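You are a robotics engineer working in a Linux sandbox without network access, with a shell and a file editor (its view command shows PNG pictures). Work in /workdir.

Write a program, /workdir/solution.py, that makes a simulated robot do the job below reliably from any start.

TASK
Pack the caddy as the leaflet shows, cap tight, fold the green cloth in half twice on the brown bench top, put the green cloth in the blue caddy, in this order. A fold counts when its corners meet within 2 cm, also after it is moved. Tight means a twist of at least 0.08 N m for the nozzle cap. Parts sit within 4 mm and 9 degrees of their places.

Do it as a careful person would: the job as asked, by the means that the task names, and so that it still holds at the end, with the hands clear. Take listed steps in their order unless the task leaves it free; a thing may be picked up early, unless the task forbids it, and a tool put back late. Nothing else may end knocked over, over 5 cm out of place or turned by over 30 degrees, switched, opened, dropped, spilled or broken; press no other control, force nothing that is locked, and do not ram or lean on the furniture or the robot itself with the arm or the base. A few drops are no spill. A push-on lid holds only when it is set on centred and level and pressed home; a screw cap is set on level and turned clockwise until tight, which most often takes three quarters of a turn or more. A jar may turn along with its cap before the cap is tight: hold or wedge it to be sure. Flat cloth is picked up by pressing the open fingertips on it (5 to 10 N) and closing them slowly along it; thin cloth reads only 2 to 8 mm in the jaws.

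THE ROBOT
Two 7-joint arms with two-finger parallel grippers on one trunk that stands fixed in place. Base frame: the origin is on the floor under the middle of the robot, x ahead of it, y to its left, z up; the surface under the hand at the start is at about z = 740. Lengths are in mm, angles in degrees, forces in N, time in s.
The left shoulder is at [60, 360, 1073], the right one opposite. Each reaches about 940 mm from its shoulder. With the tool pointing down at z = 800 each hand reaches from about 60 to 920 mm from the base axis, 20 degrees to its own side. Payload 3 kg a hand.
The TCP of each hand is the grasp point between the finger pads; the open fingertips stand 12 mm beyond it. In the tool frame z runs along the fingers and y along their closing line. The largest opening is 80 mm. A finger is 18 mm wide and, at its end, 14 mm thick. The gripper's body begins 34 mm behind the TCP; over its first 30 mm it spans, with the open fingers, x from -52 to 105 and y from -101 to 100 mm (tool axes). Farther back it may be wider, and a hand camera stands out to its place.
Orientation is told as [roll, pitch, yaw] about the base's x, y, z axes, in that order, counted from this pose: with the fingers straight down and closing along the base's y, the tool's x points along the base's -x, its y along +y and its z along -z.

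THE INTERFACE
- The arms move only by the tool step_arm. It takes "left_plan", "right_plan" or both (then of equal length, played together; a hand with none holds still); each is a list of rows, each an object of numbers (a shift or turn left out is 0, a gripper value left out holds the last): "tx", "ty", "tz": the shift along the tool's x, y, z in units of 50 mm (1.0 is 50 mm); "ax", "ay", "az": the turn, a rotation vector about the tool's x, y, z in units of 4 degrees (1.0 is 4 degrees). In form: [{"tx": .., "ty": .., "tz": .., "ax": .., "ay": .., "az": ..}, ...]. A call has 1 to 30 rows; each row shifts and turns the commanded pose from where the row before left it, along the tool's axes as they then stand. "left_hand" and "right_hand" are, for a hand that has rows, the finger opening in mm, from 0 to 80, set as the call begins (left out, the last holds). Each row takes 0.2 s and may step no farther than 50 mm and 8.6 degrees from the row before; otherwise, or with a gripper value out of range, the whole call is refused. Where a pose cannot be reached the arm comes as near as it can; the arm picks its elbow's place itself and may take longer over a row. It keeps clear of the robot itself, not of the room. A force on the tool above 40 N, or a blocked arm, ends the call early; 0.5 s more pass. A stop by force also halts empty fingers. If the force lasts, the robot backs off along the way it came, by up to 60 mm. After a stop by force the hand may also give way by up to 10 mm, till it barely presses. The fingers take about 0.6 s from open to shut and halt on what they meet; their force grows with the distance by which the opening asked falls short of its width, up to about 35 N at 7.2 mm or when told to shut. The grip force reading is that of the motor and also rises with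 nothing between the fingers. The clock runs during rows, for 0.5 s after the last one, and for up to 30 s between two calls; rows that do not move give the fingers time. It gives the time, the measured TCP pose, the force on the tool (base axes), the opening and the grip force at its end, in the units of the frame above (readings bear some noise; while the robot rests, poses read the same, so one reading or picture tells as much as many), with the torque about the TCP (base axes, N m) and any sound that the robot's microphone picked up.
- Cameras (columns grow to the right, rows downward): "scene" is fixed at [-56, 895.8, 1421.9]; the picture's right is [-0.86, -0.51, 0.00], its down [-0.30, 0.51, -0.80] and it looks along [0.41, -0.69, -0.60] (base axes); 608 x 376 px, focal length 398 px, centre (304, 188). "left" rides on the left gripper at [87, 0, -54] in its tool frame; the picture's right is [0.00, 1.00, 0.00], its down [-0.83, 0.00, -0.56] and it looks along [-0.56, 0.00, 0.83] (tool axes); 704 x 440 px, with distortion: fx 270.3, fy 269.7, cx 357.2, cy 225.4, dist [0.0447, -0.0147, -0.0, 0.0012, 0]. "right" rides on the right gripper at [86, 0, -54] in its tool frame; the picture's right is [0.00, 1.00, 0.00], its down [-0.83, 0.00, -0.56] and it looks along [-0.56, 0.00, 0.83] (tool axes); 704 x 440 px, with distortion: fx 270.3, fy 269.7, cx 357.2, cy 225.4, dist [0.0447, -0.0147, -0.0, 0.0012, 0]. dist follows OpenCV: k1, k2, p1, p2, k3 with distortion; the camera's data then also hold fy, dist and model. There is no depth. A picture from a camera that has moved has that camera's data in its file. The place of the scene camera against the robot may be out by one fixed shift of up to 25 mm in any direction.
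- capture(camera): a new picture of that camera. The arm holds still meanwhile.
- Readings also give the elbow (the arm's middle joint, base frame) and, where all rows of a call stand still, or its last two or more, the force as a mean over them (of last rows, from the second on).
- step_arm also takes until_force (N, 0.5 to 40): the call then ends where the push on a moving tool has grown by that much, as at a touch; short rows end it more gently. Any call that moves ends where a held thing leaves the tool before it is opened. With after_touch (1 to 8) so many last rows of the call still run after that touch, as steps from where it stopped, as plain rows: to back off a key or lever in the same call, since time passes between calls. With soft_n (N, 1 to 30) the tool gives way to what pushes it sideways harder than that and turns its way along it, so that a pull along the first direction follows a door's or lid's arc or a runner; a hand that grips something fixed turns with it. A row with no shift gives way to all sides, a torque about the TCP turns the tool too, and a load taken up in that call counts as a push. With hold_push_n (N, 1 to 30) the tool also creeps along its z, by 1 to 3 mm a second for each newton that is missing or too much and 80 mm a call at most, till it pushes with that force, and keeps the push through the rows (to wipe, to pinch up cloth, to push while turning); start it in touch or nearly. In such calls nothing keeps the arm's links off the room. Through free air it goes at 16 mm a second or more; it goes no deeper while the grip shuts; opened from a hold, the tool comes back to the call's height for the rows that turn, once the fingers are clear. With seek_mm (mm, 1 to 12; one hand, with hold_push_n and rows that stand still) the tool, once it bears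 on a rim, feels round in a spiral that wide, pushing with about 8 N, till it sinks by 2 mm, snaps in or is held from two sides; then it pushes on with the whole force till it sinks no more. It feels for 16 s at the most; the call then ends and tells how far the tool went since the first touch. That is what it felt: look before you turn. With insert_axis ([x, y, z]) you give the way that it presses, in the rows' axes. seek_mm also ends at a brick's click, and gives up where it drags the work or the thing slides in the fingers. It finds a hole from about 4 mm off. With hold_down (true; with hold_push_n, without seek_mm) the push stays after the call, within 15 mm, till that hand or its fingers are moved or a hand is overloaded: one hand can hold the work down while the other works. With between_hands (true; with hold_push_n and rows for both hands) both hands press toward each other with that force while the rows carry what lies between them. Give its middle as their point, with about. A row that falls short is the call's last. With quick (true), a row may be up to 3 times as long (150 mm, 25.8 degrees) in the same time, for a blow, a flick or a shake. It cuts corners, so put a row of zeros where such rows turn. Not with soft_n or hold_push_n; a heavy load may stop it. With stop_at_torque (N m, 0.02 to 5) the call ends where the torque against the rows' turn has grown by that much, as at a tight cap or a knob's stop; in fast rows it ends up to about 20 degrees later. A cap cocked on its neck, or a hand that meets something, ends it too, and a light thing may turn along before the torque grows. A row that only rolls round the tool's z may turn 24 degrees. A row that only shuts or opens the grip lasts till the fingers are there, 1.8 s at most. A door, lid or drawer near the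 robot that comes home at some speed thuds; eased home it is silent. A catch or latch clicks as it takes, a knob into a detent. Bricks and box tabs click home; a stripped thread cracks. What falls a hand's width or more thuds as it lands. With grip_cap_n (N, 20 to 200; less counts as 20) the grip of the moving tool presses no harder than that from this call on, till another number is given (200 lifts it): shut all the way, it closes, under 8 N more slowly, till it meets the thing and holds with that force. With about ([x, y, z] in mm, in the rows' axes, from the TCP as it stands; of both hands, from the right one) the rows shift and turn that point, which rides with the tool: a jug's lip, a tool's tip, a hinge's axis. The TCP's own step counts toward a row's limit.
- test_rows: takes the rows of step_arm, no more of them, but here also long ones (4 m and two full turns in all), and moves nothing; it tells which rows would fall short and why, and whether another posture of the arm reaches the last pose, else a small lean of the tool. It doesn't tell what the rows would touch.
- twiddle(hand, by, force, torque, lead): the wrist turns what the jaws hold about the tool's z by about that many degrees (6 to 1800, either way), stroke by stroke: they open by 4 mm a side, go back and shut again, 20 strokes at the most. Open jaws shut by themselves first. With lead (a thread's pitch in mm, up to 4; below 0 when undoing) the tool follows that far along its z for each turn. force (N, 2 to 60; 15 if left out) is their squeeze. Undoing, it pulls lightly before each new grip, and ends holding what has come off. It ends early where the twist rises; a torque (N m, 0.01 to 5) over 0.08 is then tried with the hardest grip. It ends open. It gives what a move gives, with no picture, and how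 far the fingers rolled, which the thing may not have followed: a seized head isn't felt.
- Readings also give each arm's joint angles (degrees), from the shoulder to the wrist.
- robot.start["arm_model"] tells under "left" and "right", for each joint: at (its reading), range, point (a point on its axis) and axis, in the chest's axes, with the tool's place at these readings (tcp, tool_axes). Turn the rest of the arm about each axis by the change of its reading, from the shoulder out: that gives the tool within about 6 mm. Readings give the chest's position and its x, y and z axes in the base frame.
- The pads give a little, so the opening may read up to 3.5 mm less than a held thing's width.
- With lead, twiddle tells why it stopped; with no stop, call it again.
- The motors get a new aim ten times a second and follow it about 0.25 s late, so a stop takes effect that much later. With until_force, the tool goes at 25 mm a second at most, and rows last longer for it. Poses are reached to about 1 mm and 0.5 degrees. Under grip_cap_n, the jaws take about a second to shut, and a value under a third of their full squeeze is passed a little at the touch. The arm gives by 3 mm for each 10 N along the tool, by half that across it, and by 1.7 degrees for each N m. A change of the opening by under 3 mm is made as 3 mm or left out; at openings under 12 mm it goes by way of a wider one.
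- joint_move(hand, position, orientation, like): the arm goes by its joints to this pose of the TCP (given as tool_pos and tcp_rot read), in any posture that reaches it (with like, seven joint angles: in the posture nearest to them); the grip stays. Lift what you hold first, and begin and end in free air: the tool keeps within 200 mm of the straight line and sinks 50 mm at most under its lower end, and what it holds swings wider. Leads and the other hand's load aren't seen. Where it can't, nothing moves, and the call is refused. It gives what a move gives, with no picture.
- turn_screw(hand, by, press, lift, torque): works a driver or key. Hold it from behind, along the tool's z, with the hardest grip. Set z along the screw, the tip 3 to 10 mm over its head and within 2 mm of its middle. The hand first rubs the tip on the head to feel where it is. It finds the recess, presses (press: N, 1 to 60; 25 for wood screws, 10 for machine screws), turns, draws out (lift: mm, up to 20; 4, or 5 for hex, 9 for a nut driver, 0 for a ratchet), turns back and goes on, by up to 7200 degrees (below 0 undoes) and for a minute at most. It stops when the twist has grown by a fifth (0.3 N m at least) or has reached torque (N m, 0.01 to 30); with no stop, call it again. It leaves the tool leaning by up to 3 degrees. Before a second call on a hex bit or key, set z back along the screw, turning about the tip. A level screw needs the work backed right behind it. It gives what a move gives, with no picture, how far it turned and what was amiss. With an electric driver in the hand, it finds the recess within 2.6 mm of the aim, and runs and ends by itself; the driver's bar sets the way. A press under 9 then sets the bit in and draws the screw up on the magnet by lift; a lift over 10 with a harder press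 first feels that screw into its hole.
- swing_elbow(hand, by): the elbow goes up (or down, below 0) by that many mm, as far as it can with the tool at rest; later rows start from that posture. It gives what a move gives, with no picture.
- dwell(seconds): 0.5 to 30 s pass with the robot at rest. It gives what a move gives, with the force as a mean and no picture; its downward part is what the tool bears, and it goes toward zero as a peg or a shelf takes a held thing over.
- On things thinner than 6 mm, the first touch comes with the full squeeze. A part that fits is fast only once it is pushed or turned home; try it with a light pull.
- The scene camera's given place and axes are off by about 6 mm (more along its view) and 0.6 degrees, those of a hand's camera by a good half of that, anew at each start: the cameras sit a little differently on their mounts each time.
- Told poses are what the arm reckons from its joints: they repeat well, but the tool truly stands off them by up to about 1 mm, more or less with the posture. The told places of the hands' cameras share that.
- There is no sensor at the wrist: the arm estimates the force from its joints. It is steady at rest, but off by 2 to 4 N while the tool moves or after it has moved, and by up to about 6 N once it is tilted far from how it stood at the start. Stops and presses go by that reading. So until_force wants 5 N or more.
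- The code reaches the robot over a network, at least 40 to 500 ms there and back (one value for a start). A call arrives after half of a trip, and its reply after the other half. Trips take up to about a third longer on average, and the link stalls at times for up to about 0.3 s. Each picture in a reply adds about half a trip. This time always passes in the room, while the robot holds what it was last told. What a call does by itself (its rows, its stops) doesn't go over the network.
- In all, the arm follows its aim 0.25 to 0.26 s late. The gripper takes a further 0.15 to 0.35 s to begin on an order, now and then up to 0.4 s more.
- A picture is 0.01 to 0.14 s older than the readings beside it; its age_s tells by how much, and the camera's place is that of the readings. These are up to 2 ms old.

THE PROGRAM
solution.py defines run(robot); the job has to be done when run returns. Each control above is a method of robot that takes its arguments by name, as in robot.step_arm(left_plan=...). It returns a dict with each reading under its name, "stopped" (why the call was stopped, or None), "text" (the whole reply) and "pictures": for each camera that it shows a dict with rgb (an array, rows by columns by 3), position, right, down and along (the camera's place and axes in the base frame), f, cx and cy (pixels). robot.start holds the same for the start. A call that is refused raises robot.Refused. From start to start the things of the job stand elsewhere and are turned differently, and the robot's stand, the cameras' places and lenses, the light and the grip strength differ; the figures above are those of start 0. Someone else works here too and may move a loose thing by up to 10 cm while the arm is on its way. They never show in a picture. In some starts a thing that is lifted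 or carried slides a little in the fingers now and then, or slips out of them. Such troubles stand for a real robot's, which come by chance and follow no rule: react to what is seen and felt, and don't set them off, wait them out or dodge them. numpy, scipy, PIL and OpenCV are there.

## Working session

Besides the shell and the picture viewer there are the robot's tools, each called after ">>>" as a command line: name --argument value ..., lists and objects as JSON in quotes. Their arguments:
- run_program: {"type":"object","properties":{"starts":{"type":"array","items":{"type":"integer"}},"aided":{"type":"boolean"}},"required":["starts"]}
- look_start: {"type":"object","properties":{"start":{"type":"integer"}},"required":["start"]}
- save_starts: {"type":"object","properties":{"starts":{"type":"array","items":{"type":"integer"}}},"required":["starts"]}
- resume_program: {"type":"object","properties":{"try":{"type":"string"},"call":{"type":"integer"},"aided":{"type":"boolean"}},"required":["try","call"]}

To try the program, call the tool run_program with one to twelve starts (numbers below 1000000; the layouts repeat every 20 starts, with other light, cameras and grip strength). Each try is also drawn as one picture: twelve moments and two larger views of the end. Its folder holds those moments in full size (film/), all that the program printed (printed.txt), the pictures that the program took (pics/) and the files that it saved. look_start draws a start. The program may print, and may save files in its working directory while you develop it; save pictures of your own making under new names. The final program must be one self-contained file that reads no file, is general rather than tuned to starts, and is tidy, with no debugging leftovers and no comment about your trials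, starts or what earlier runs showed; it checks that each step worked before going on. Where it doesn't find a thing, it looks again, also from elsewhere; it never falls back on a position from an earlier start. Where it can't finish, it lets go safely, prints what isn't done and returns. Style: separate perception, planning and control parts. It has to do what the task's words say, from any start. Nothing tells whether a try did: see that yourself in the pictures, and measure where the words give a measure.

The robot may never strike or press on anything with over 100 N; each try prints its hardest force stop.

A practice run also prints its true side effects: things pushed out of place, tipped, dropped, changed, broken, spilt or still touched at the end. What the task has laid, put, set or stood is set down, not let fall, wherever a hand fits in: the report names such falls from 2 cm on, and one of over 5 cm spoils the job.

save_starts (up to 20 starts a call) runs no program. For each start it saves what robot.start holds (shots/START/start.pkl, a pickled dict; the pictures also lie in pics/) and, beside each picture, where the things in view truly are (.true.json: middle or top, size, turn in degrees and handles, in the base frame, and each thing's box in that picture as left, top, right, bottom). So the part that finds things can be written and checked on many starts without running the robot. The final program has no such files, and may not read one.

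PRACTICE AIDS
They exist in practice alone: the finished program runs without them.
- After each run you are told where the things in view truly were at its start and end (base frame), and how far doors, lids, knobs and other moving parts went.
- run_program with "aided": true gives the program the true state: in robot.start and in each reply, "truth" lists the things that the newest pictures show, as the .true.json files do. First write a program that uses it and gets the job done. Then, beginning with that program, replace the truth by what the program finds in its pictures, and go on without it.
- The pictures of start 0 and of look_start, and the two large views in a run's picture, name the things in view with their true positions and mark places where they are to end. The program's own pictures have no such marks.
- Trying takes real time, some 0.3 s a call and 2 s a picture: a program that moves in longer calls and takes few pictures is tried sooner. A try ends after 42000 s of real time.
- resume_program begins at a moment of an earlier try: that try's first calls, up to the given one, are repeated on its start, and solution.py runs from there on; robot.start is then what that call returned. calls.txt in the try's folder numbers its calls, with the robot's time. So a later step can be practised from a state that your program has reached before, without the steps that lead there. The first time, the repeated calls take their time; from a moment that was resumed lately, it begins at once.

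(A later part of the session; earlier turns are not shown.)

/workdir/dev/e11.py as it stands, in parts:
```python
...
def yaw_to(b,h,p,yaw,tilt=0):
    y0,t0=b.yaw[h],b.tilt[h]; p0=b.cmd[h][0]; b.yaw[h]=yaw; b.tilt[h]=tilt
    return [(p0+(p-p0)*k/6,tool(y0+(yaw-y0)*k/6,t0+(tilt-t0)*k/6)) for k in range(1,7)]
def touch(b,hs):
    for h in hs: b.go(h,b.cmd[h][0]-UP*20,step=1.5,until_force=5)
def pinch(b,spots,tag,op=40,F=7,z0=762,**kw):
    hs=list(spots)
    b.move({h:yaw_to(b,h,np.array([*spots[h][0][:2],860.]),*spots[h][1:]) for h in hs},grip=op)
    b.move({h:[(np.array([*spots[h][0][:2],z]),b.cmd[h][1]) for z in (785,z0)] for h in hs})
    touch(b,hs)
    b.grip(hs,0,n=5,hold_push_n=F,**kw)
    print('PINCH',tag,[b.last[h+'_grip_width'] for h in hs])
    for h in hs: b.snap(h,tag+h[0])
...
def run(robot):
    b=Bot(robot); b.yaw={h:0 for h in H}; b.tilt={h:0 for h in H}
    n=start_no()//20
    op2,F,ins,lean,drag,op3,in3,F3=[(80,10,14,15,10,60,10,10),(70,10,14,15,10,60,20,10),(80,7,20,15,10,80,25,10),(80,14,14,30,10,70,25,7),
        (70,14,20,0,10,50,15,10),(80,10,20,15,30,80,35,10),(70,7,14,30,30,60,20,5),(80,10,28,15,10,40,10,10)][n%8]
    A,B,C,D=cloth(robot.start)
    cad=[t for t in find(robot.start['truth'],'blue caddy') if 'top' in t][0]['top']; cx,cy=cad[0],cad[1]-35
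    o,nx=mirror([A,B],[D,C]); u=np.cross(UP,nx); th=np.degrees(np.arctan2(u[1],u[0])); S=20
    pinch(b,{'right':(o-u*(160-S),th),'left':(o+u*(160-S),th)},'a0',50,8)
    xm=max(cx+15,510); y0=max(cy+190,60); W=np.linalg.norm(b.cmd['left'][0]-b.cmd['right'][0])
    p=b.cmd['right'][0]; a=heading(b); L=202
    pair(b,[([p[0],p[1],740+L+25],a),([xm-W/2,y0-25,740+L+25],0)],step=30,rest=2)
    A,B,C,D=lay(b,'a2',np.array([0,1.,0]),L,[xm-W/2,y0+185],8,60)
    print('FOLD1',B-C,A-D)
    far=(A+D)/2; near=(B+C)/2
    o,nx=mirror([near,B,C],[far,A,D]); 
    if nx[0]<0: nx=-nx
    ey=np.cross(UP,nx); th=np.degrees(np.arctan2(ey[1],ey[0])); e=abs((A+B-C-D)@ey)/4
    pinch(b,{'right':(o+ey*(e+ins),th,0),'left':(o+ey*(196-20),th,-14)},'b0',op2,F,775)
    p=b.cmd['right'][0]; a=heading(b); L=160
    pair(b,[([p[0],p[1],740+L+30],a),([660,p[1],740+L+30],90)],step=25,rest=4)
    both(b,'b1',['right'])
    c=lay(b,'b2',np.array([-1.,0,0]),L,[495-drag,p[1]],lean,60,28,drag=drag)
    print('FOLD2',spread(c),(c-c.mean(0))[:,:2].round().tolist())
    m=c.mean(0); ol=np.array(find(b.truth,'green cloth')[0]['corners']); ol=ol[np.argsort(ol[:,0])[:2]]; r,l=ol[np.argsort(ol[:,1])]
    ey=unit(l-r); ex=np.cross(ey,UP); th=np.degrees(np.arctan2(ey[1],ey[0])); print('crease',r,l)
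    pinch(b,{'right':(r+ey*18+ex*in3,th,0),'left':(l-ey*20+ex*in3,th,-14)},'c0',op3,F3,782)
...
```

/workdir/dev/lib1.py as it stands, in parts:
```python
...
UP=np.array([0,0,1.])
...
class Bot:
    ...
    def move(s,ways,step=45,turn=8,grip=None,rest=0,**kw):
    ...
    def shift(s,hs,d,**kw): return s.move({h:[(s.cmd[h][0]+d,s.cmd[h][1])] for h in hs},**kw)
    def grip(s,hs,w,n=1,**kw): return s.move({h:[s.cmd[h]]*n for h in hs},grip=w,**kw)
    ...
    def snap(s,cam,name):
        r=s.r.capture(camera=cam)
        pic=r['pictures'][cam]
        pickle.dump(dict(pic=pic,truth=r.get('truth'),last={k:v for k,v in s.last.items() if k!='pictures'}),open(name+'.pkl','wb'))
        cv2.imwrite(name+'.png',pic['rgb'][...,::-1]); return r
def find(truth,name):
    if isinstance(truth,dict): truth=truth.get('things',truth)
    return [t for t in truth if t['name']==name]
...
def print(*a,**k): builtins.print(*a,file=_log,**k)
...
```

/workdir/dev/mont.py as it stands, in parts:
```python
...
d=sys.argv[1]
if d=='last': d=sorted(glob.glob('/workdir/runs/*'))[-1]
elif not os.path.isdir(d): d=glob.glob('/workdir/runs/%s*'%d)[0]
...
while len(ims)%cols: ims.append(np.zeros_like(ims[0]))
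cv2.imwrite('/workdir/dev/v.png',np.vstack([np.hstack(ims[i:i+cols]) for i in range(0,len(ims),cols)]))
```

>>> run_program --starts '[0,21,44,66,87,113,134,155]' --aided true

```text
start 0: the program ran to its end; ended at 104 s after 44 calls; force stops 0; side effects: none; picture: runs/014_start0/film.png
truly, at the start (base frame, mm): square bottle middle [741.0, -323.0, 795.0], turned -169.0 degrees; round brush middle [453.0, -270.0, 808.0], turned -90.0 degrees; flat pencil middle [407.0, -270.0, 806.0], turned -90.0 degrees; clamp pad middle [301.0, -324.0, 770.0], turned -11.0 degrees; clamp pad middle [604.0, -280.0, 770.0], turned -74.0 degrees; nozzle cap middle [601.0, -163.0, 755.0], turned -84.0 degrees; green cloth middle [484.0, 323.0, 741.0], its own corners [[299.0, 512.0, 741.0], [262.0, 192.0, 741.0], [662.0, 142.0, 741.0], [698.0, 462.0, 741.0]], 100% lying open; brown bench top top [595.0, 135.0, 740.0], turned -90.0 degrees; blue caddy top [420.0, -25.0, 746.0], turned -90.0 degrees; tip block middle [563.0, -390.0, 760.0], turned -90.0 degrees; root block middle [578.0, -465.0, 757.0], turned -90.0 degrees; green rib middle [371.0, -372.0, 761.0], turned -90.0 degrees; blue caddy middle [420.0, -60.0, 761.0], turned -90.0 degrees; leaflet middle [793.0, -24.0, 873.0], turned -90.0 degrees; black rib middle [366.0, -409.0, 761.0], turned -90.0 degrees; hinge bracket middle [548.0, -520.0, 754.0], turned -90.0 degrees
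truly, at the end (base frame, mm): square bottle middle [741.0, -323.0, 795.0], turned -169.0 degrees; round brush middle [453.0, -270.0, 808.0], turned -90.0 degrees; clamp pad middle [604.0, -280.0, 770.0], turned -74.0 degrees; nozzle cap middle [601.0, -163.0, 755.0], turned -84.0 degrees; green cloth middle [424.0, -13.0, 760.0], its own corners [[330.0, -51.0, 747.0], [398.0, -98.0, 747.0], [413.0, -62.0, 747.0], [296.0, -1.0, 747.0]], 26% lying open; brown bench top top [595.0, 135.0, 740.0], turned -90.0 degrees; blue caddy top [420.0, -25.0, 746.0], turned -90.0 degrees; blue caddy middle [420.0, -60.0, 761.0], turned -90.0 degrees; leaflet middle [793.0, -24.0, 873.0], turned -90.0 degrees

start 21: the program ran to its end; ended at 91 s after 44 calls; force stops 0; side effects: none; picture: runs/014_start21/film.png
truly, at the start (base frame, mm): square bottle middle [778.0, -301.0, 795.0], turned -111.0 degrees; round brush middle [603.0, -320.0, 808.0], turned -90.0 degrees; flat pencil middle [557.0, -320.0, 806.0], turned -90.0 degrees; clamp pad middle [699.0, -323.0, 770.0], turned 32.0 degrees; clamp pad middle [458.0, -361.0, 770.0], turned -160.0 degrees; nozzle cap middle [800.0, -199.0, 755.0], turned -70.0 degrees; green cloth middle [635.0, 307.0, 741.0], its own corners [[418.0, 458.0, 741.0], [441.0, 138.0, 741.0], [843.0, 162.0, 741.0], [820.0, 482.0, 741.0]], 100% lying open; brown bench top top [745.0, 85.0, 740.0], turned -90.0 degrees; blue caddy top [570.0, -75.0, 746.0], turned -90.0 degrees; yellow rib middle [524.0, -607.0, 761.0], turned -90.0 degrees; white rib middle [514.0, -570.0, 761.0], turned -90.0 degrees; main spar middle [445.0, -850.0, 758.0], turned -90.0 degrees; blue rib middle [519.0, -533.0, 761.0], turned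 -90.0 degrees; hinge spar middle [489.0, -850.0, 758.0], turned -90.0 degrees; red rib middle [526.0, -496.0, 761.0], turned -90.0 degrees; black rib middle [516.0, -459.0, 761.0], turned -90.0 degrees
truly, at the end (base frame, mm): square bottle middle [778.0, -301.0, 795.0], turned -111.0 degrees; round brush middle [603.0, -320.0, 808.0], turned -90.0 degrees; flat pencil middle [557.0, -320.0, 806.0], turned -90.0 degrees; clamp pad middle [699.0, -323.0, 770.0], turned 32.0 degrees; clamp pad middle [458.0, -361.0, 770.0], turned -160.0 degrees; nozzle cap middle [800.0, -199.0, 755.0], turned -70.0 degrees; green cloth middle [623.0, -137.0, 789.0], its own corners [[635.0, -112.0, 755.0], [591.0, -106.0, 748.0], [552.0, -122.0, 747.0], [588.0, -173.0, 747.0]], 15% lying open; brown bench top top [745.0, 85.0, 740.0], turned -90.0 degrees; blue caddy top [570.0, -75.0, 746.0], turned -90.0 degrees; blue caddy middle [570.0, -110.0, 761.0], turned -90.0 degrees; leaflet middle [957.0, -88.0, 873.0], turned -91.0 degrees; green rib middle [521.0, -422.0, 761.0], turned -90.0 degrees; tip block middle [712.0, -441.0, 760.0], turned -90.0 degrees; black rib middle [516.0, -459.0, 761.0], turned -90.0 degrees; red rib middle [526.0, -496.0, 761.0], turned -90.0 degrees

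start 44: the program ran to its end; ended at 96 s after 44 calls; force stops 0; side effects: none; picture: runs/014_start44/film.png
truly, at the start (base frame, mm): square bottle middle [689.0, -250.0, 795.0], turned 81.0 degrees; round brush middle [503.0, -370.0, 808.0], turned -90.0 degrees; flat pencil middle [457.0, -370.0, 806.0], turned -90.0 degrees; clamp pad middle [427.0, -416.0, 770.0], turned -167.0 degrees; clamp pad middle [551.0, -407.0, 770.0], turned -173.0 degrees; nozzle cap middle [646.0, -338.0, 755.0], turned 26.0 degrees; green cloth middle [557.0, 244.0, 741.0], its own corners [[375.0, 436.0, 741.0], [333.0, 118.0, 741.0], [731.0, 60.0, 741.0], [774.0, 379.0, 741.0]], 100% lying open; brown bench top top [645.0, 35.0, 740.0], turned -90.0 degrees; blue caddy top [470.0, -125.0, 746.0], turned -90.0 degrees; blue caddy middle [470.0, -160.0, 761.0], turned -90.0 degrees; green rib middle [421.0, -472.0, 761.0], turned -90.0 degrees; black rib middle [416.0, -509.0, 761.0], turned -90.0 degrees; tip block middle [613.0, -490.0, 760.0], turned -90.0 degrees; red rib middle [427.0, -546.0, 761.0], turned -90.0 degrees; blue rib middle [419.0, -583.0, 761.0], turned -90.0 degrees; root block middle [628.0, -565.0, 757.0], turned -90.0 degrees
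truly, at the end (base frame, mm): square bottle middle [689.0, -250.0, 795.0], turned 81.0 degrees; round brush middle [503.0, -370.0, 808.0], turned -90.0 degrees; flat pencil middle [457.0, -370.0, 806.0], turned -90.0 degrees; clamp pad middle [427.0, -416.0, 770.0], turned -167.0 degrees; clamp pad middle [551.0, -407.0, 770.0], turned -173.0 degrees; nozzle cap middle [646.0, -338.0, 755.0], turned 26.0 degrees; green cloth middle [486.0, -102.0, 756.0], its own corners [[453.0, -211.0, 747.0], [409.0, -189.0, 748.0], [399.0, -189.0, 747.0], [417.0, -192.0, 749.0]], 26% lying open; brown bench top top [645.0, 35.0, 740.0], turned -90.0 degrees; blue caddy top [470.0, -125.0, 746.0], turned -90.0 degrees; blue caddy middle [470.0, -160.0, 761.0], turned -90.0 degrees; leaflet middle [861.0, -191.0, 873.0], turned -92.0 degrees; green rib middle [421.0, -472.0, 761.0], turned -90.0 degrees

start 66: the program ran to its end; ended at 103 s after 44 calls; force stops 0; side effects: none; picture: runs/014_start66/film.png
truly, at the start (base frame, mm): square bottle middle [671.0, -266.0, 795.0], turned 62.0 degrees; round brush middle [553.0, -270.0, 808.0], turned -90.0 degrees; flat pencil middle [507.0, -270.0, 806.0], turned -90.0 degrees; clamp pad middle [760.0, -288.0, 770.0], turned -23.0 degrees; clamp pad middle [562.0, -349.0, 746.0], turned 22.0 degrees; nozzle cap middle [749.0, -201.0, 755.0], turned -135.0 degrees; green cloth middle [571.0, 364.0, 741.0], its own corners [[387.0, 553.0, 741.0], [349.0, 234.0, 741.0], [748.0, 182.0, 741.0], [786.0, 502.0, 741.0]], 100% lying open; brown bench top top [695.0, 135.0, 740.0], turned -90.0 degrees; blue caddy top [520.0, -25.0, 746.0], turned -90.0 degrees; blue caddy middle [520.0, -60.0, 761.0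], turned -90.0 degrees; green rib middle [471.0, -372.0, 761.0], turned -90.0 degrees; black rib middle [466.0, -409.0, 761.0], turned -90.0 degrees; tip block middle [662.0, -391.0, 760.0], turned -90.0 degrees; red rib middle [476.0, -446.0, 761.0], turned -90.0 degrees; blue rib middle [469.0, -483.0, 761.0], turned -90.0 degrees; root block middle [678.0, -465.0, 757.0], turned -90.0 degrees
truly, at the end (base frame, mm): square bottle middle [671.0, -266.0, 795.0], turned 62.0 degrees; round brush middle [553.0, -270.0, 808.0], turned -90.0 degrees; flat pencil middle [507.0, -270.0, 806.0], turned -90.0 degrees; clamp pad middle [760.0, -288.0, 770.0], turned -23.0 degrees; clamp pad middle [562.0, -349.0, 746.0], turned 22.0 degrees; nozzle cap middle [749.0, -201.0, 755.0], turned -135.0 degrees; green cloth middle [537.0, -4.0, 754.0], its own corners [[489.0, -112.0, 747.0], [472.0, -86.0, 747.0], [453.0, -86.0, 747.0], [452.0, -88.0, 759.0]], 26% lying open; brown bench top top [695.0, 135.0, 740.0], turned -90.0 degrees; blue caddy top [520.0, -25.0, 746.0], turned -90.0 degrees; blue caddy middle [520.0, -60.0, 761.0], turned -90.0 degrees; leaflet middle [922.0, -60.0, 873.0], turned -91.0 degrees; green rib middle [471.0, -372.0, 761.0], turned -90.0 degrees

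start 87: the program ran to its end; ended at 100 s after 44 calls; force stops 0; side effects: none; picture: runs/014_start87/film.png
truly, at the start (base frame, mm): square bottle middle [681.0, -424.0, 795.0], turned -179.0 degrees; round brush middle [503.0, -420.0, 808.0], turned -90.0 degrees; flat pencil middle [457.0, -420.0, 806.0], turned -90.0 degrees; clamp pad middle [312.0, -386.0, 770.0], turned -76.0 degrees; clamp pad middle [664.0, -269.0, 770.0], turned 138.0 degrees; nozzle cap middle [662.0, -332.0, 755.0], turned -161.0 degrees; green cloth middle [566.0, 160.0, 741.0], its own corners [[352.0, 316.0, 741.0], [369.0, -5.0, 741.0], [771.0, 11.0, 741.0], [755.0, 332.0, 741.0]], 100% lying open; brown bench top top [645.0, -15.0, 740.0], turned -90.0 degrees; blue caddy top [470.0, -175.0, 746.0], turned -90.0 degrees; tip block middle [613.0, -540.0, 760.0], turned -90.0 degrees; blue caddy middle [470.0, -210.0, 761.0], turned -90.0 degrees; green rib middle [421.0, -522.0, 761.0], turned -90.0 degrees; black rib middle [416.0, -559.0, 761.0], turned -90.0 degrees; leaflet middle [850.0, -230.0, 873.0], turned -89.0 degrees; root block middle [628.0, -615.0, 757.0], turned -90.0 degrees; red rib middle [427.0, -596.0, 761.0], turned -90.0 degrees
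truly, at the end (base frame, mm): square bottle middle [681.0, -424.0, 795.0], turned -179.0 degrees; round brush middle [503.0, -420.0, 808.0], turned -90.0 degrees; flat pencil middle [457.0, -420.0, 806.0], turned -90.0 degrees; clamp pad middle [312.0, -386.0, 770.0], turned -76.0 degrees; clamp pad middle [664.0, -269.0, 770.0], turned 138.0 degrees; nozzle cap middle [662.0, -332.0, 755.0], turned -161.0 degrees; green cloth middle [479.0, -237.0, 774.0], its own corners [[545.0, -144.0, 747.0], [554.0, -146.0, 750.0], [354.0, -219.0, 747.0], [347.0, -272.0, 747.0]], 25% lying open; brown bench top top [645.0, -15.0, 740.0], turned -90.0 degrees; blue caddy top [470.0, -175.0, 746.0], turned -90.0 degrees; blue caddy middle [470.0, -210.0, 761.0], turned -90.0 degrees; leaflet middle [850.0, -230.0, 873.0], turned -89.0 degrees; green rib middle [421.0, -522.0, 761.0], turned -90.0 degrees; tip block middle [613.0, -540.0, 760.0], turned -90.0 degrees; black rib middle [416.0, -559.0, 761.0], turned -90.0 degrees; red rib middle [427.0, -596.0, 761.0], turned -90.0 degrees

start 113: the program ran to its end; ended at 95 s after 44 calls; force stops 0; side effects: none; picture: runs/014_start113/film.png
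truly, at the start (base frame, mm): square bottle middle [729.0, -360.0, 795.0], turned -165.0 degrees; round brush middle [603.0, -370.0, 808.0], turned -90.0 degrees; flat pencil middle [557.0, -370.0, 806.0], turned -90.0 degrees; clamp pad middle [746.0, -229.0, 770.0], turned -59.0 degrees; clamp pad middle [546.0, -420.0, 770.0], turned -79.0 degrees; nozzle cap middle [815.0, -379.0, 755.0], turned -36.0 degrees; green cloth middle [689.0, 227.0, 741.0], its own corners [[484.0, 394.0, 741.0], [483.0, 72.0, 741.0], [886.0, 67.0, 741.0], [885.0, 389.0, 741.0]], 100% lying open; brown bench top top [745.0, 35.0, 740.0], turned -90.0 degrees; blue caddy top [570.0, -125.0, 746.0], turned -90.0 degrees; blue caddy middle [570.0, -160.0, 761.0], turned -90.0 degrees; green rib middle [521.0, -472.0, 761.0], turned -90.0 degrees; black rib middle [516.0, -509.0, 761.0], turned -90.0 degrees; red rib middle [527.0, -546.0, 761.0], turned -90.0 degrees; tip block middle [713.0, -490.0, 760.0], turned -90.0 degrees; blue rib middle [519.0, -583.0, 761.0], turned -90.0 degrees
truly, at the end (base frame, mm): square bottle middle [729.0, -360.0, 795.0], turned -165.0 degrees; round brush middle [603.0, -370.0, 808.0], turned -90.0 degrees; flat pencil middle [557.0, -370.0, 806.0], turned -90.0 degrees; clamp pad middle [746.0, -229.0, 770.0], turned -59.0 degrees; clamp pad middle [546.0, -420.0, 770.0], turned -79.0 degrees; nozzle cap middle [815.0, -379.0, 755.0], turned -36.0 degrees; green cloth middle [607.0, -109.0, 767.0], its own corners [[607.0, -174.0, 747.0], [585.0, -162.0, 749.0], [572.0, -157.0, 748.0], [568.0, -179.0, 747.0]], 19% lying open; brown bench top top [745.0, 35.0, 740.0], turned -90.0 degrees; blue caddy top [570.0, -125.0, 746.0], turned -90.0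 degrees; blue caddy middle [570.0, -160.0, 761.0], turned -90.0 degrees; leaflet middle [970.0, -183.0, 873.0], turned -89.0 degrees; green rib middle [521.0, -472.0, 761.0], turned -90.0 degrees; black rib middle [516.0, -509.0, 761.0], turned -90.0 degrees; tip block middle [713.0, -490.0, 760.0], turned -90.0 degrees

start 134: the program ran to its end; ended at 86 s after 44 calls; force stops 0; side effects: none; picture: runs/014_start134/film.png
truly, at the start (base frame, mm): square bottle middle [821.0, -322.0, 795.0], turned -71.0 degrees; round brush middle [653.0, -370.0, 808.0], turned -90.0 degrees; flat pencil middle [607.0, -370.0, 806.0], turned -90.0 degrees; clamp pad middle [641.0, -408.0, 770.0], turned 3.0 degrees; clamp pad middle [469.0, -349.0, 770.0], turned 117.0 degrees; nozzle cap middle [748.0, -378.0, 755.0], turned -21.0 degrees; green cloth middle [668.0, 198.0, 741.0], its own corners [[478.0, 382.0, 741.0], [449.0, 62.0, 741.0], [850.0, 22.0, 741.0], [879.0, 342.0, 741.0]], 100% lying open; brown bench top top [795.0, 35.0, 740.0], turned -90.0 degrees; blue caddy top [620.0, -125.0, 746.0], turned -90.0 degrees; green rib middle [571.0, -472.0, 761.0], turned -90.0 degrees; black rib middle [566.0, -509.0, 761.0], turned -90.0 degrees; blue caddy middle [620.0, -160.0, 761.0], turned -90.0 degrees; red rib middle [577.0, -546.0, 761.0], turned -90.0 degrees; blue rib middle [569.0, -583.0, 761.0], turned -90.0 degrees; white rib middle [564.0, -620.0, 761.0], turned -90.0 degrees; tip block middle [763.0, -490.0, 760.0], turned -90.0 degrees
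truly, at the end (base frame, mm): square bottle middle [821.0, -322.0, 795.0], turned -71.0 degrees; round brush middle [653.0, -370.0, 808.0], turned -90.0 degrees; flat pencil middle [607.0, -370.0, 806.0], turned -90.0 degrees; clamp pad middle [641.0, -408.0, 770.0], turned 3.0 degrees; clamp pad middle [469.0, -349.0, 770.0], turned 117.0 degrees; nozzle cap middle [748.0, -378.0, 755.0], turned -21.0 degrees; green cloth middle [603.0, -106.0, 766.0], its own corners [[532.0, -162.0, 747.0], [527.0, -155.0, 748.0], [516.0, -157.0, 747.0], [515.0, -175.0, 747.0]], 18% lying open; brown bench top top [795.0, 35.0, 740.0], turned -90.0 degrees; blue caddy top [620.0, -125.0, 746.0], turned -90.0 degrees; blue caddy middle [620.0, -160.0, 761.0], turned -90.0 degrees; leaflet middle [986.0, -183.0, 873.0], turned -86.0 degrees; green rib middle [571.0, -472.0, 761.0], turned -90.0 degrees

start 155: the program ran to its end; ended at 104 s after 43 calls; force stops 0; side effects: none; picture: runs/014_start155/film.png
truly, at the start (base frame, mm): square bottle middle [728.0, -273.0, 795.0], turned 113.0 degrees; round brush middle [603.0, -270.0, 808.0], turned -90.0 degrees; flat pencil middle [557.0, -270.0, 806.0], turned -90.0 degrees; clamp pad middle [421.0, -254.0, 770.0], turned -122.0 degrees; clamp pad middle [461.0, -320.0, 770.0], turned -52.0 degrees; nozzle cap middle [793.0, -132.0, 755.0], turned 25.0 degrees; green cloth middle [622.0, 318.0, 741.0], its own corners [[440.0, 509.0, 741.0], [398.0, 190.0, 741.0], [797.0, 134.0, 741.0], [838.0, 453.0, 741.0]], 100% lying open; brown bench top top [745.0, 135.0, 740.0], turned -90.0 degrees; blue caddy top [570.0, -25.0, 746.0], turned -90.0 degrees; main spar middle [445.0, -800.0, 758.0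], turned -90.0 degrees; hinge spar middle [489.0, -800.0, 758.0], turned -90.0 degrees; yellow rib middle [524.0, -558.0, 761.0], turned -90.0 degrees; white rib middle [514.0, -520.0, 761.0], turned -90.0 degrees; blue rib middle [519.0, -483.0, 761.0], turned -90.0 degrees; red rib middle [526.0, -446.0, 761.0], turned -90.0 degrees; hinge bracket middle [698.0, -566.0, 754.0], turned -90.0 degrees
truly, at the end (base frame, mm): square bottle middle [728.0, -273.0, 795.0], turned 113.0 degrees; round brush middle [603.0, -270.0, 808.0], turned -90.0 degrees; flat pencil middle [557.0, -270.0, 806.0], turned -90.0 degrees; clamp pad middle [421.0, -254.0, 770.0], turned -122.0 degrees; clamp pad middle [461.0, -320.0, 770.0], turned -52.0 degrees; nozzle cap middle [793.0, -132.0, 755.0], turned 25.0 degrees; green cloth middle [624.0, -31.0, 764.0], its own corners [[744.0, -92.0, 741.0], [753.0, -19.0, 741.0], [486.0, -107.0, 747.0], [475.0, -66.0, 748.0]], 33% lying open; blue caddy top [570.0, -25.0, 746.0], turned -90.0 degrees; blue caddy middle [570.0, -60.0, 761.0], turned -90.0 degrees; leaflet middle [967.0, -60.0, 873.0], turned -92.0 degrees; green rib middle [521.0, -372.0, 761.0], turned -90.0 degrees
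```

```bash
cd /workdir; for d in $(ls -d runs/014_* | sort -V); do echo $d; grep -E "FOLD|FINAL|PINCH|CLOTH (b1|c21)|TXT.*reach" $d/log.txt | sed 's/outline.*//' | cut -c1-160; done
```

```text
runs/014_start0
PINCH a0 [3.1, 3.1]
FOLD1 [ 3. 13. -1.] [ 3.  0. -2.]
PINCH b0 [0.0, 6.4]
CLOTH b1 [[716, 233, 741], [623, 301, 741], [617, 311, 743], [702, 221, 741]] top 938.0 open 0.14 
FOLD2 115.1 [[43.0, -9.0], [-27.0, 25.0], [-32.0, 45.0], [15.0, -60.0]]
PINCH c0 [3.9, 3.4]
CLOTH c21 [[330, -51, 747], [398, -98, 747], [413, -62, 747], [296, -1, 747]] top 792.0 open 0.26 
FINAL 140.8 [[-90.0, -26.0, 747.0], [-22.0, -73.0, 747.0], [-7.0, -37.0, 747.0], [-124.0, 24.0, 747.0]]
runs/014_start21
PINCH a0 [2.4, 2.8]
FOLD1 [ 5.  9. -2.] [ 5.  0. -2.]
PINCH b0 [3.5, 4.5]
CLOTH b1 [[674, 100, 750], [650, 86, 783], [638, 71, 787], [673, 81, 784]] top 939.0 open 0.08 
FOLD2 52.4 [[30.0, 14.0], [-10.0, 1.0], [-16.0, -11.0], [-2.0, -3.0]]
PINCH c0 [7.7, 6.6]
   TXT ['left hand out of reach, approached as far as the arm can: row 24 (row 24: the arm is stretched; short by 7.0 mm and 1.0 degrees)']
   TXT ['left hand out of reach, approached as far as the arm can: row 1 (row 1: the arm is stretched; short by 10.0 mm and 0.0 degrees)']
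   TXT ['left hand out of reach, approached as far as the arm can: row 2 (row 2: the arm is stretched; short by 39.0 mm and 0.0 degrees)']
CLOTH c21 [[635, -112, 755], [591, -106, 748], [552, -122, 747], [588, -173, 747]] top 883.0 open 0.15 
FINAL 84.0 [[65.0, -37.0, 755.0], [21.0, -31.0, 748.0], [-18.0, -47.0, 747.0], [18.0, -98.0, 747.0]]
runs/014_start44
PINCH a0 [2.7, 3.0]
FOLD1 [ 7.  2. -2.] [ 8.  0. -2.]
PINCH b0 [4.5, 7.8]
CLOTH b1 [[679, 84, 758], [667, 64, 784], [650, 65, 787], [676, 72, 785]] top 945.0 open 0.1 
FOLD2 49.7 [[25.0, 15.0], [-11.0, -5.0], [-18.0, -10.0], [3.0, 1.0]]
PINCH c0 [8.7, 7.8]
CLOTH c21 [[453, -211, 747], [409, -189, 748], [399, -189, 747], [417, -192, 749]] top 789.0 open 0.26 
FINAL 58.3 [[-17.0, -86.0, 747.0], [-61.0, -64.0, 748.0], [-71.0, -64.0, 747.0], [-53.0, -67.0, 749.0]]
runs/014_start66
PINCH a0 [2.6, 2.9]
FOLD1 [ 4.  7. -2.] [ 5.  0. -2.]
PINCH b0 [4.5, 4.2]
CLOTH b1 [[668, 161, 752], [665, 145, 778], [654, 136, 783], [674, 140, 782]] top 940.0 open 0.08 
   TXT ['left hand out of reach, approached as far as the arm can: row 13 (row 13: joint 6 at its end (1 is at the shoulder); short by 11.0 mm and 0.0 degrees)'
FOLD2 60.5 [[32.0, 15.0], [-10.0, 1.0], [-24.0, -8.0], [3.0, -9.0]]
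PINCH c0 [2.9, 7.7]
CLOTH c21 [[489, -112, 747], [472, -86, 747], [453, -86, 747], [452, -88, 759]] top 783.0 open 0.26 
FINAL 45.7 [[-31.0, -87.0, 747.0], [-48.0, -61.0, 747.0], [-67.0, -61.0, 747.0], [-68.0, -63.0, 759.0]]
runs/014_start87
PINCH a0 [2.8, 2.8]
FOLD1 [ 9.  2. -2.] [ 9.  1. -1.]
PINCH b0 [11.5, 3.1]
CLOTH b1 [[673, 64, 766], [664, 74, 759], [651, 61, 769], [673, 58, 785]] top 928.0 open 0.08 
FOLD2 28.7 [[9.0, -1.0], [11.0, 11.0], [-14.0, -3.0], [-6.0, -7.0]]
PINCH c0 [2.8, 10.1]
   TXT ['left hand out of reach, approached as far as the arm can: row 1 (row 1: the arm is stretched; short by 9.0 mm and 0.0 degrees)']
   TXT ['left hand out of reach, approached as far as the arm can: row 2 (row 2: the arm is stretched; short by 31.0 mm and 0.0 degrees)']
CLOTH c21 [[545, -144, 747], [554, -146, 750], [354, -219, 747], [347, -272, 747]] top 851.0 open 0.25 
FINAL 242.4 [[75.0, 31.0, 747.0], [84.0, 29.0, 750.0], [-116.0, -44.0, 747.0], [-123.0, -97.0, 747.0]]
runs/014_start113
PINCH a0 [2.3, 2.7]
FOLD1 [ 8.  8. -2.] [ 7.  6. -1.]
PINCH b0 [4.7, 6.2]
CLOTH b1 [[671, 93, 754], [662, 87, 780], [650, 71, 785], [674, 66, 785]] top 943.0 open 0.08 
FOLD2 48.3 [[26.0, 13.0], [-6.0, 9.0], [-18.0, -7.0], [-2.0, -15.0]]
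PINCH c0 [2.3, 7.0]
   TXT ['left hand out of reach, approached as far as the arm can: row 1 (row 1: the arm is stretched; short by 10.0 mm and 0.0 degrees)']
   TXT ['left hand out of reach, approached as far as the arm can: row 2 (row 2: the arm is stretched; short by 30.0 mm and 0.0 degrees)']
CLOTH c21 [[607, -174, 747], [585, -162, 749], [572, -157, 748], [568, -179, 747]] top 808.0 open 0.19 
FINAL 39.3 [[37.0, -49.0, 747.0], [15.0, -37.0, 749.0], [2.0, -32.0, 748.0], [-2.0, -54.0, 747.0]]
runs/014_start134
PINCH a0 [2.5, 3.0]
FOLD1 [ 9.  4. -2.] [ 8.  3. -1.]
PINCH b0 [8.7, 8.9]
CLOTH b1 [[669, 67, 766], [652, 77, 762], [637, 68, 769], [673, 52, 787]] top 932.0 open 0.09 
   TXT ['left hand out of reach, approached as far as the arm can: row 14 (row 14: joint 6 at its end (1 is at the shoulder); short by 9.0 mm and 2.0 degrees)']
FOLD2 33.6 [[9.0, 0.0], [11.0, 13.0], [-12.0, 1.0], [-9.0, -14.0]]
PINCH c0 [2.9, 3.2]
   TXT ['left hand out of reach, approached as far as the arm can: row 1 (row 1: the arm is stretched; short by 12.0 mm and 0.0 degrees)']
   TXT ['left hand out of reach, approached as far as the arm can: row 2 (row 2: the arm is stretched; short by 40.0 mm and 0.0 degrees)']
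CLOTH c21 [[532, -162, 747], [527, -155, 748], [516, -157, 747], [515, -175, 747]] top 811.0 open 0.18 
FINAL 23.3 [[-88.0, -37.0, 747.0], [-93.0, -30.0, 748.0], [-104.0, -32.0, 747.0], [-105.0, -50.0, 747.0]]
runs/014_start155
PINCH a0 [3.1, 3.1]
   TXT ['right hand out of reach, approached as far as the arm can: row 1 (row 1: the arm is stretched; short by 30.0 mm and 0.0 degrees)']
FOLD1 [ 9.  4. -2.] [ 9.  4. -1.]
PINCH b0 [3.5, 6.6]
CLOTH b1 [[676, 151, 783], [653, 176, 749], [652, 148, 768], [674, 137, 797]] top 939.0 open 0.09 
FOLD2 56.0 [[-1.0, -4.0], [22.0, 24.0], [-6.0, -2.0], [-15.0, -18.0]]
PINCH c0 [3.1, 5.1]
CLOTH c21 [[744, -92, 741], [753, -19, 741], [486, -107, 747], [475, -66, 748]] top 818.0 open 0.33 
FINAL 282.0 [[174.0, -67.0, 741.0], [183.0, 6.0, 741.0], [-84.0, -82.0, 747.0], [-95.0, -41.0, 748.0]]
```

```bash
cd /workdir; cat > dev/mont2.py <<'E'
import sys,cv2,numpy as np,glob,os
# mont2.py cols scale crop(x0,x1,y0,y1 or -) globs...
cols=int(sys.argv[1]); sc=float(sys.argv[2]); ims=[]
for g in sys.argv[4:]:
    for f in sorted(glob.glob('/workdir/runs/'+g+'.png')):
        im=cv2.imread(f)
        if im.shape[:2]==(440,704): im=im[::-1,::-1]
        if sys.argv[3]!='-': a=list(map(int,sys.argv[3].split(','))); im=im[a[2]:a[3],a[0]:a[1]]
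        im=cv2.resize(im,None,fx=sc,fy=sc,interpolation=cv2.INTER_AREA if sc<1 else cv2.INTER_CUBIC)
        if ims: im=cv2.resize(im,ims[0].shape[1::-1])
        cv2.putText(im,f.split('start')[-1][:-4],(4,16),0,0.55,(0,255,255),2); ims.append(im)
while len(ims)%cols: ims.append(np.zeros_like(ims[0]))
cv2.imwrite('/workdir/dev/v.png',np.vstack([np.hstack(ims[i:i+cols]) for i in range(0,len(ims),cols)]))
E
python3 dev/mont2.py 4 1.0 170,530,0,330 '014*/b0r' '014*/b1r'
```

```text
(no output)
```

View /workdir/dev/v.png

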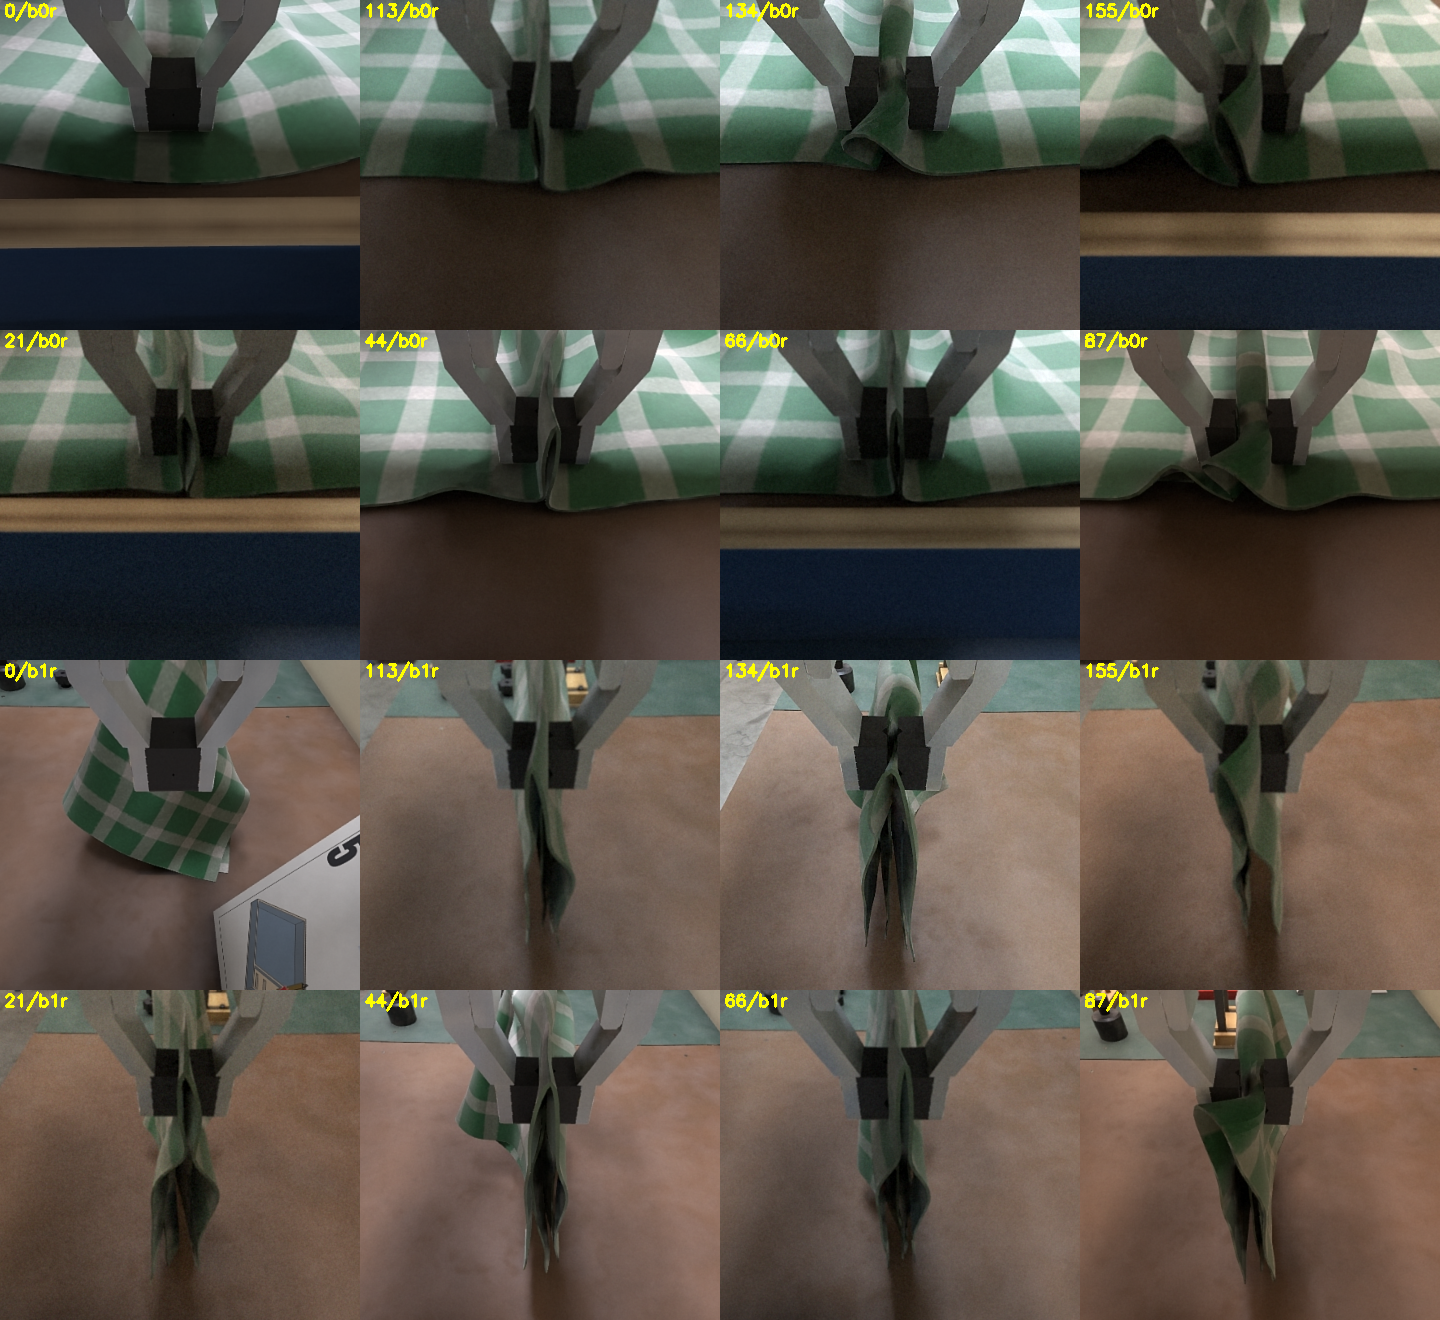

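```bash
cd /workdir
python3 - <<'E'
s=open('dev/e11.py').read()
s=s[:s.index("    pinch(b,{'right':(o+ey*(e+ins)")]
s=s.replace("""    op2,F,ins,lean,drag,op3,in3,F3=[(80,10,14,15,10,60,10,10),(70,10,14,15,10,60,20,10),(80,7,20,15,10,80,25,10),(80,14,14,30,10,70,25,7),
        (70,14,20,0,10,50,15,10),(80,10,20,15,30,80,35,10),(70,7,14,30,30,60,20,5),(80,10,28,15,10,40,10,10)][n%8]
""","")
s+='''    ref=np.array([A,B,C,D])
    def rel(tag):
        c=np.array(find(b.last['truth'],'green cloth')[0]['own_corners']); d=c-ref
        print('REL',tag,'along',(d@nx).round().astype(int),'across',(d@ey).round().astype(int),'z',c[:,2].astype(int),'w',[b.last[h+'_grip_width'] for h in H],'Fz',[b.last[h+'_ft_force'][2] for h in H],'zt',[b.last[h+'_tool_pos'][2] for h in H])
    def shut(hs,op,F,stages=True):
        touch(b,hs)
        for w in ((op-15,op-30,0) if stages else (0,)):
            b.grip(hs,w,n=3,hold_push_n=F); rel('%s w%d'%(hs[0][0] if len(hs)==1 else 'both',w))
    op=60; F=8; n=n%8
    if n==3:
        sp={'right':(o-nx*115+ey*70,th-90,8),'left':(o+nx*115+ey*70,th-90,-8)}
        b.move({h:yaw_to(b,h,np.array([*sp[h][0][:2],830.]),*sp[h][1:]) for h in H},grip=40)
        b.move({h:[(np.array([*sp[h][0][:2],z]),b.cmd[h][1]) for z in (785,765)] for h in H}); touch(b,H)
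        b.move({h:[(b.cmd[h][0]+nx*s*15,b.cmd[h][1])] for h,s in (('right',1),('left',-1))},step=3,hold_push_n=6); rel('ridge')
        b.shift(H,UP*80); b.snap('right','ridge'); rel('ridge2')
    sp={'right':(o+ey*(e+18),th,0),'left':(o+ey*(196-20),th,-14)}
    b.move({h:yaw_to(b,h,np.array([*sp[h][0][:2],840.]),*sp[h][1:]) for h in H},grip=op)
    def down(hs): b.move({h:[(np.array([*sp[h][0][:2],z]),b.cmd[h][1]) for z in (790,768)] for h in hs})
    if n in (0,1,2):
        down(H); shut(['left'],op,F,False)
        if n: b.shift(['left'],UP*30*n-ey*4*n*n,step=15); rel('lifted')
        b.snap('right','pre'); shut(['right'],op,F)
    elif n==4: down(H); shut(['right'],op,F); shut(['left'],op,F,False)
    elif n==5: down(H); shut(H,op,20)
    else: down(H); shut(H,op,F)
    b.snap('right','b0r')
    b.move({h:[(np.array([*sp[h][0][:2],z]),b.cmd[h][1]) for z in (830,940)] for h in H},step=25,rest=3); rel('hang')
    b.snap('right','b1r')
'''
open('dev/e12.py','w').write(s)
E
cat dev/lib1.py dev/e12.py > solution.py
```

```text
(no output)
```

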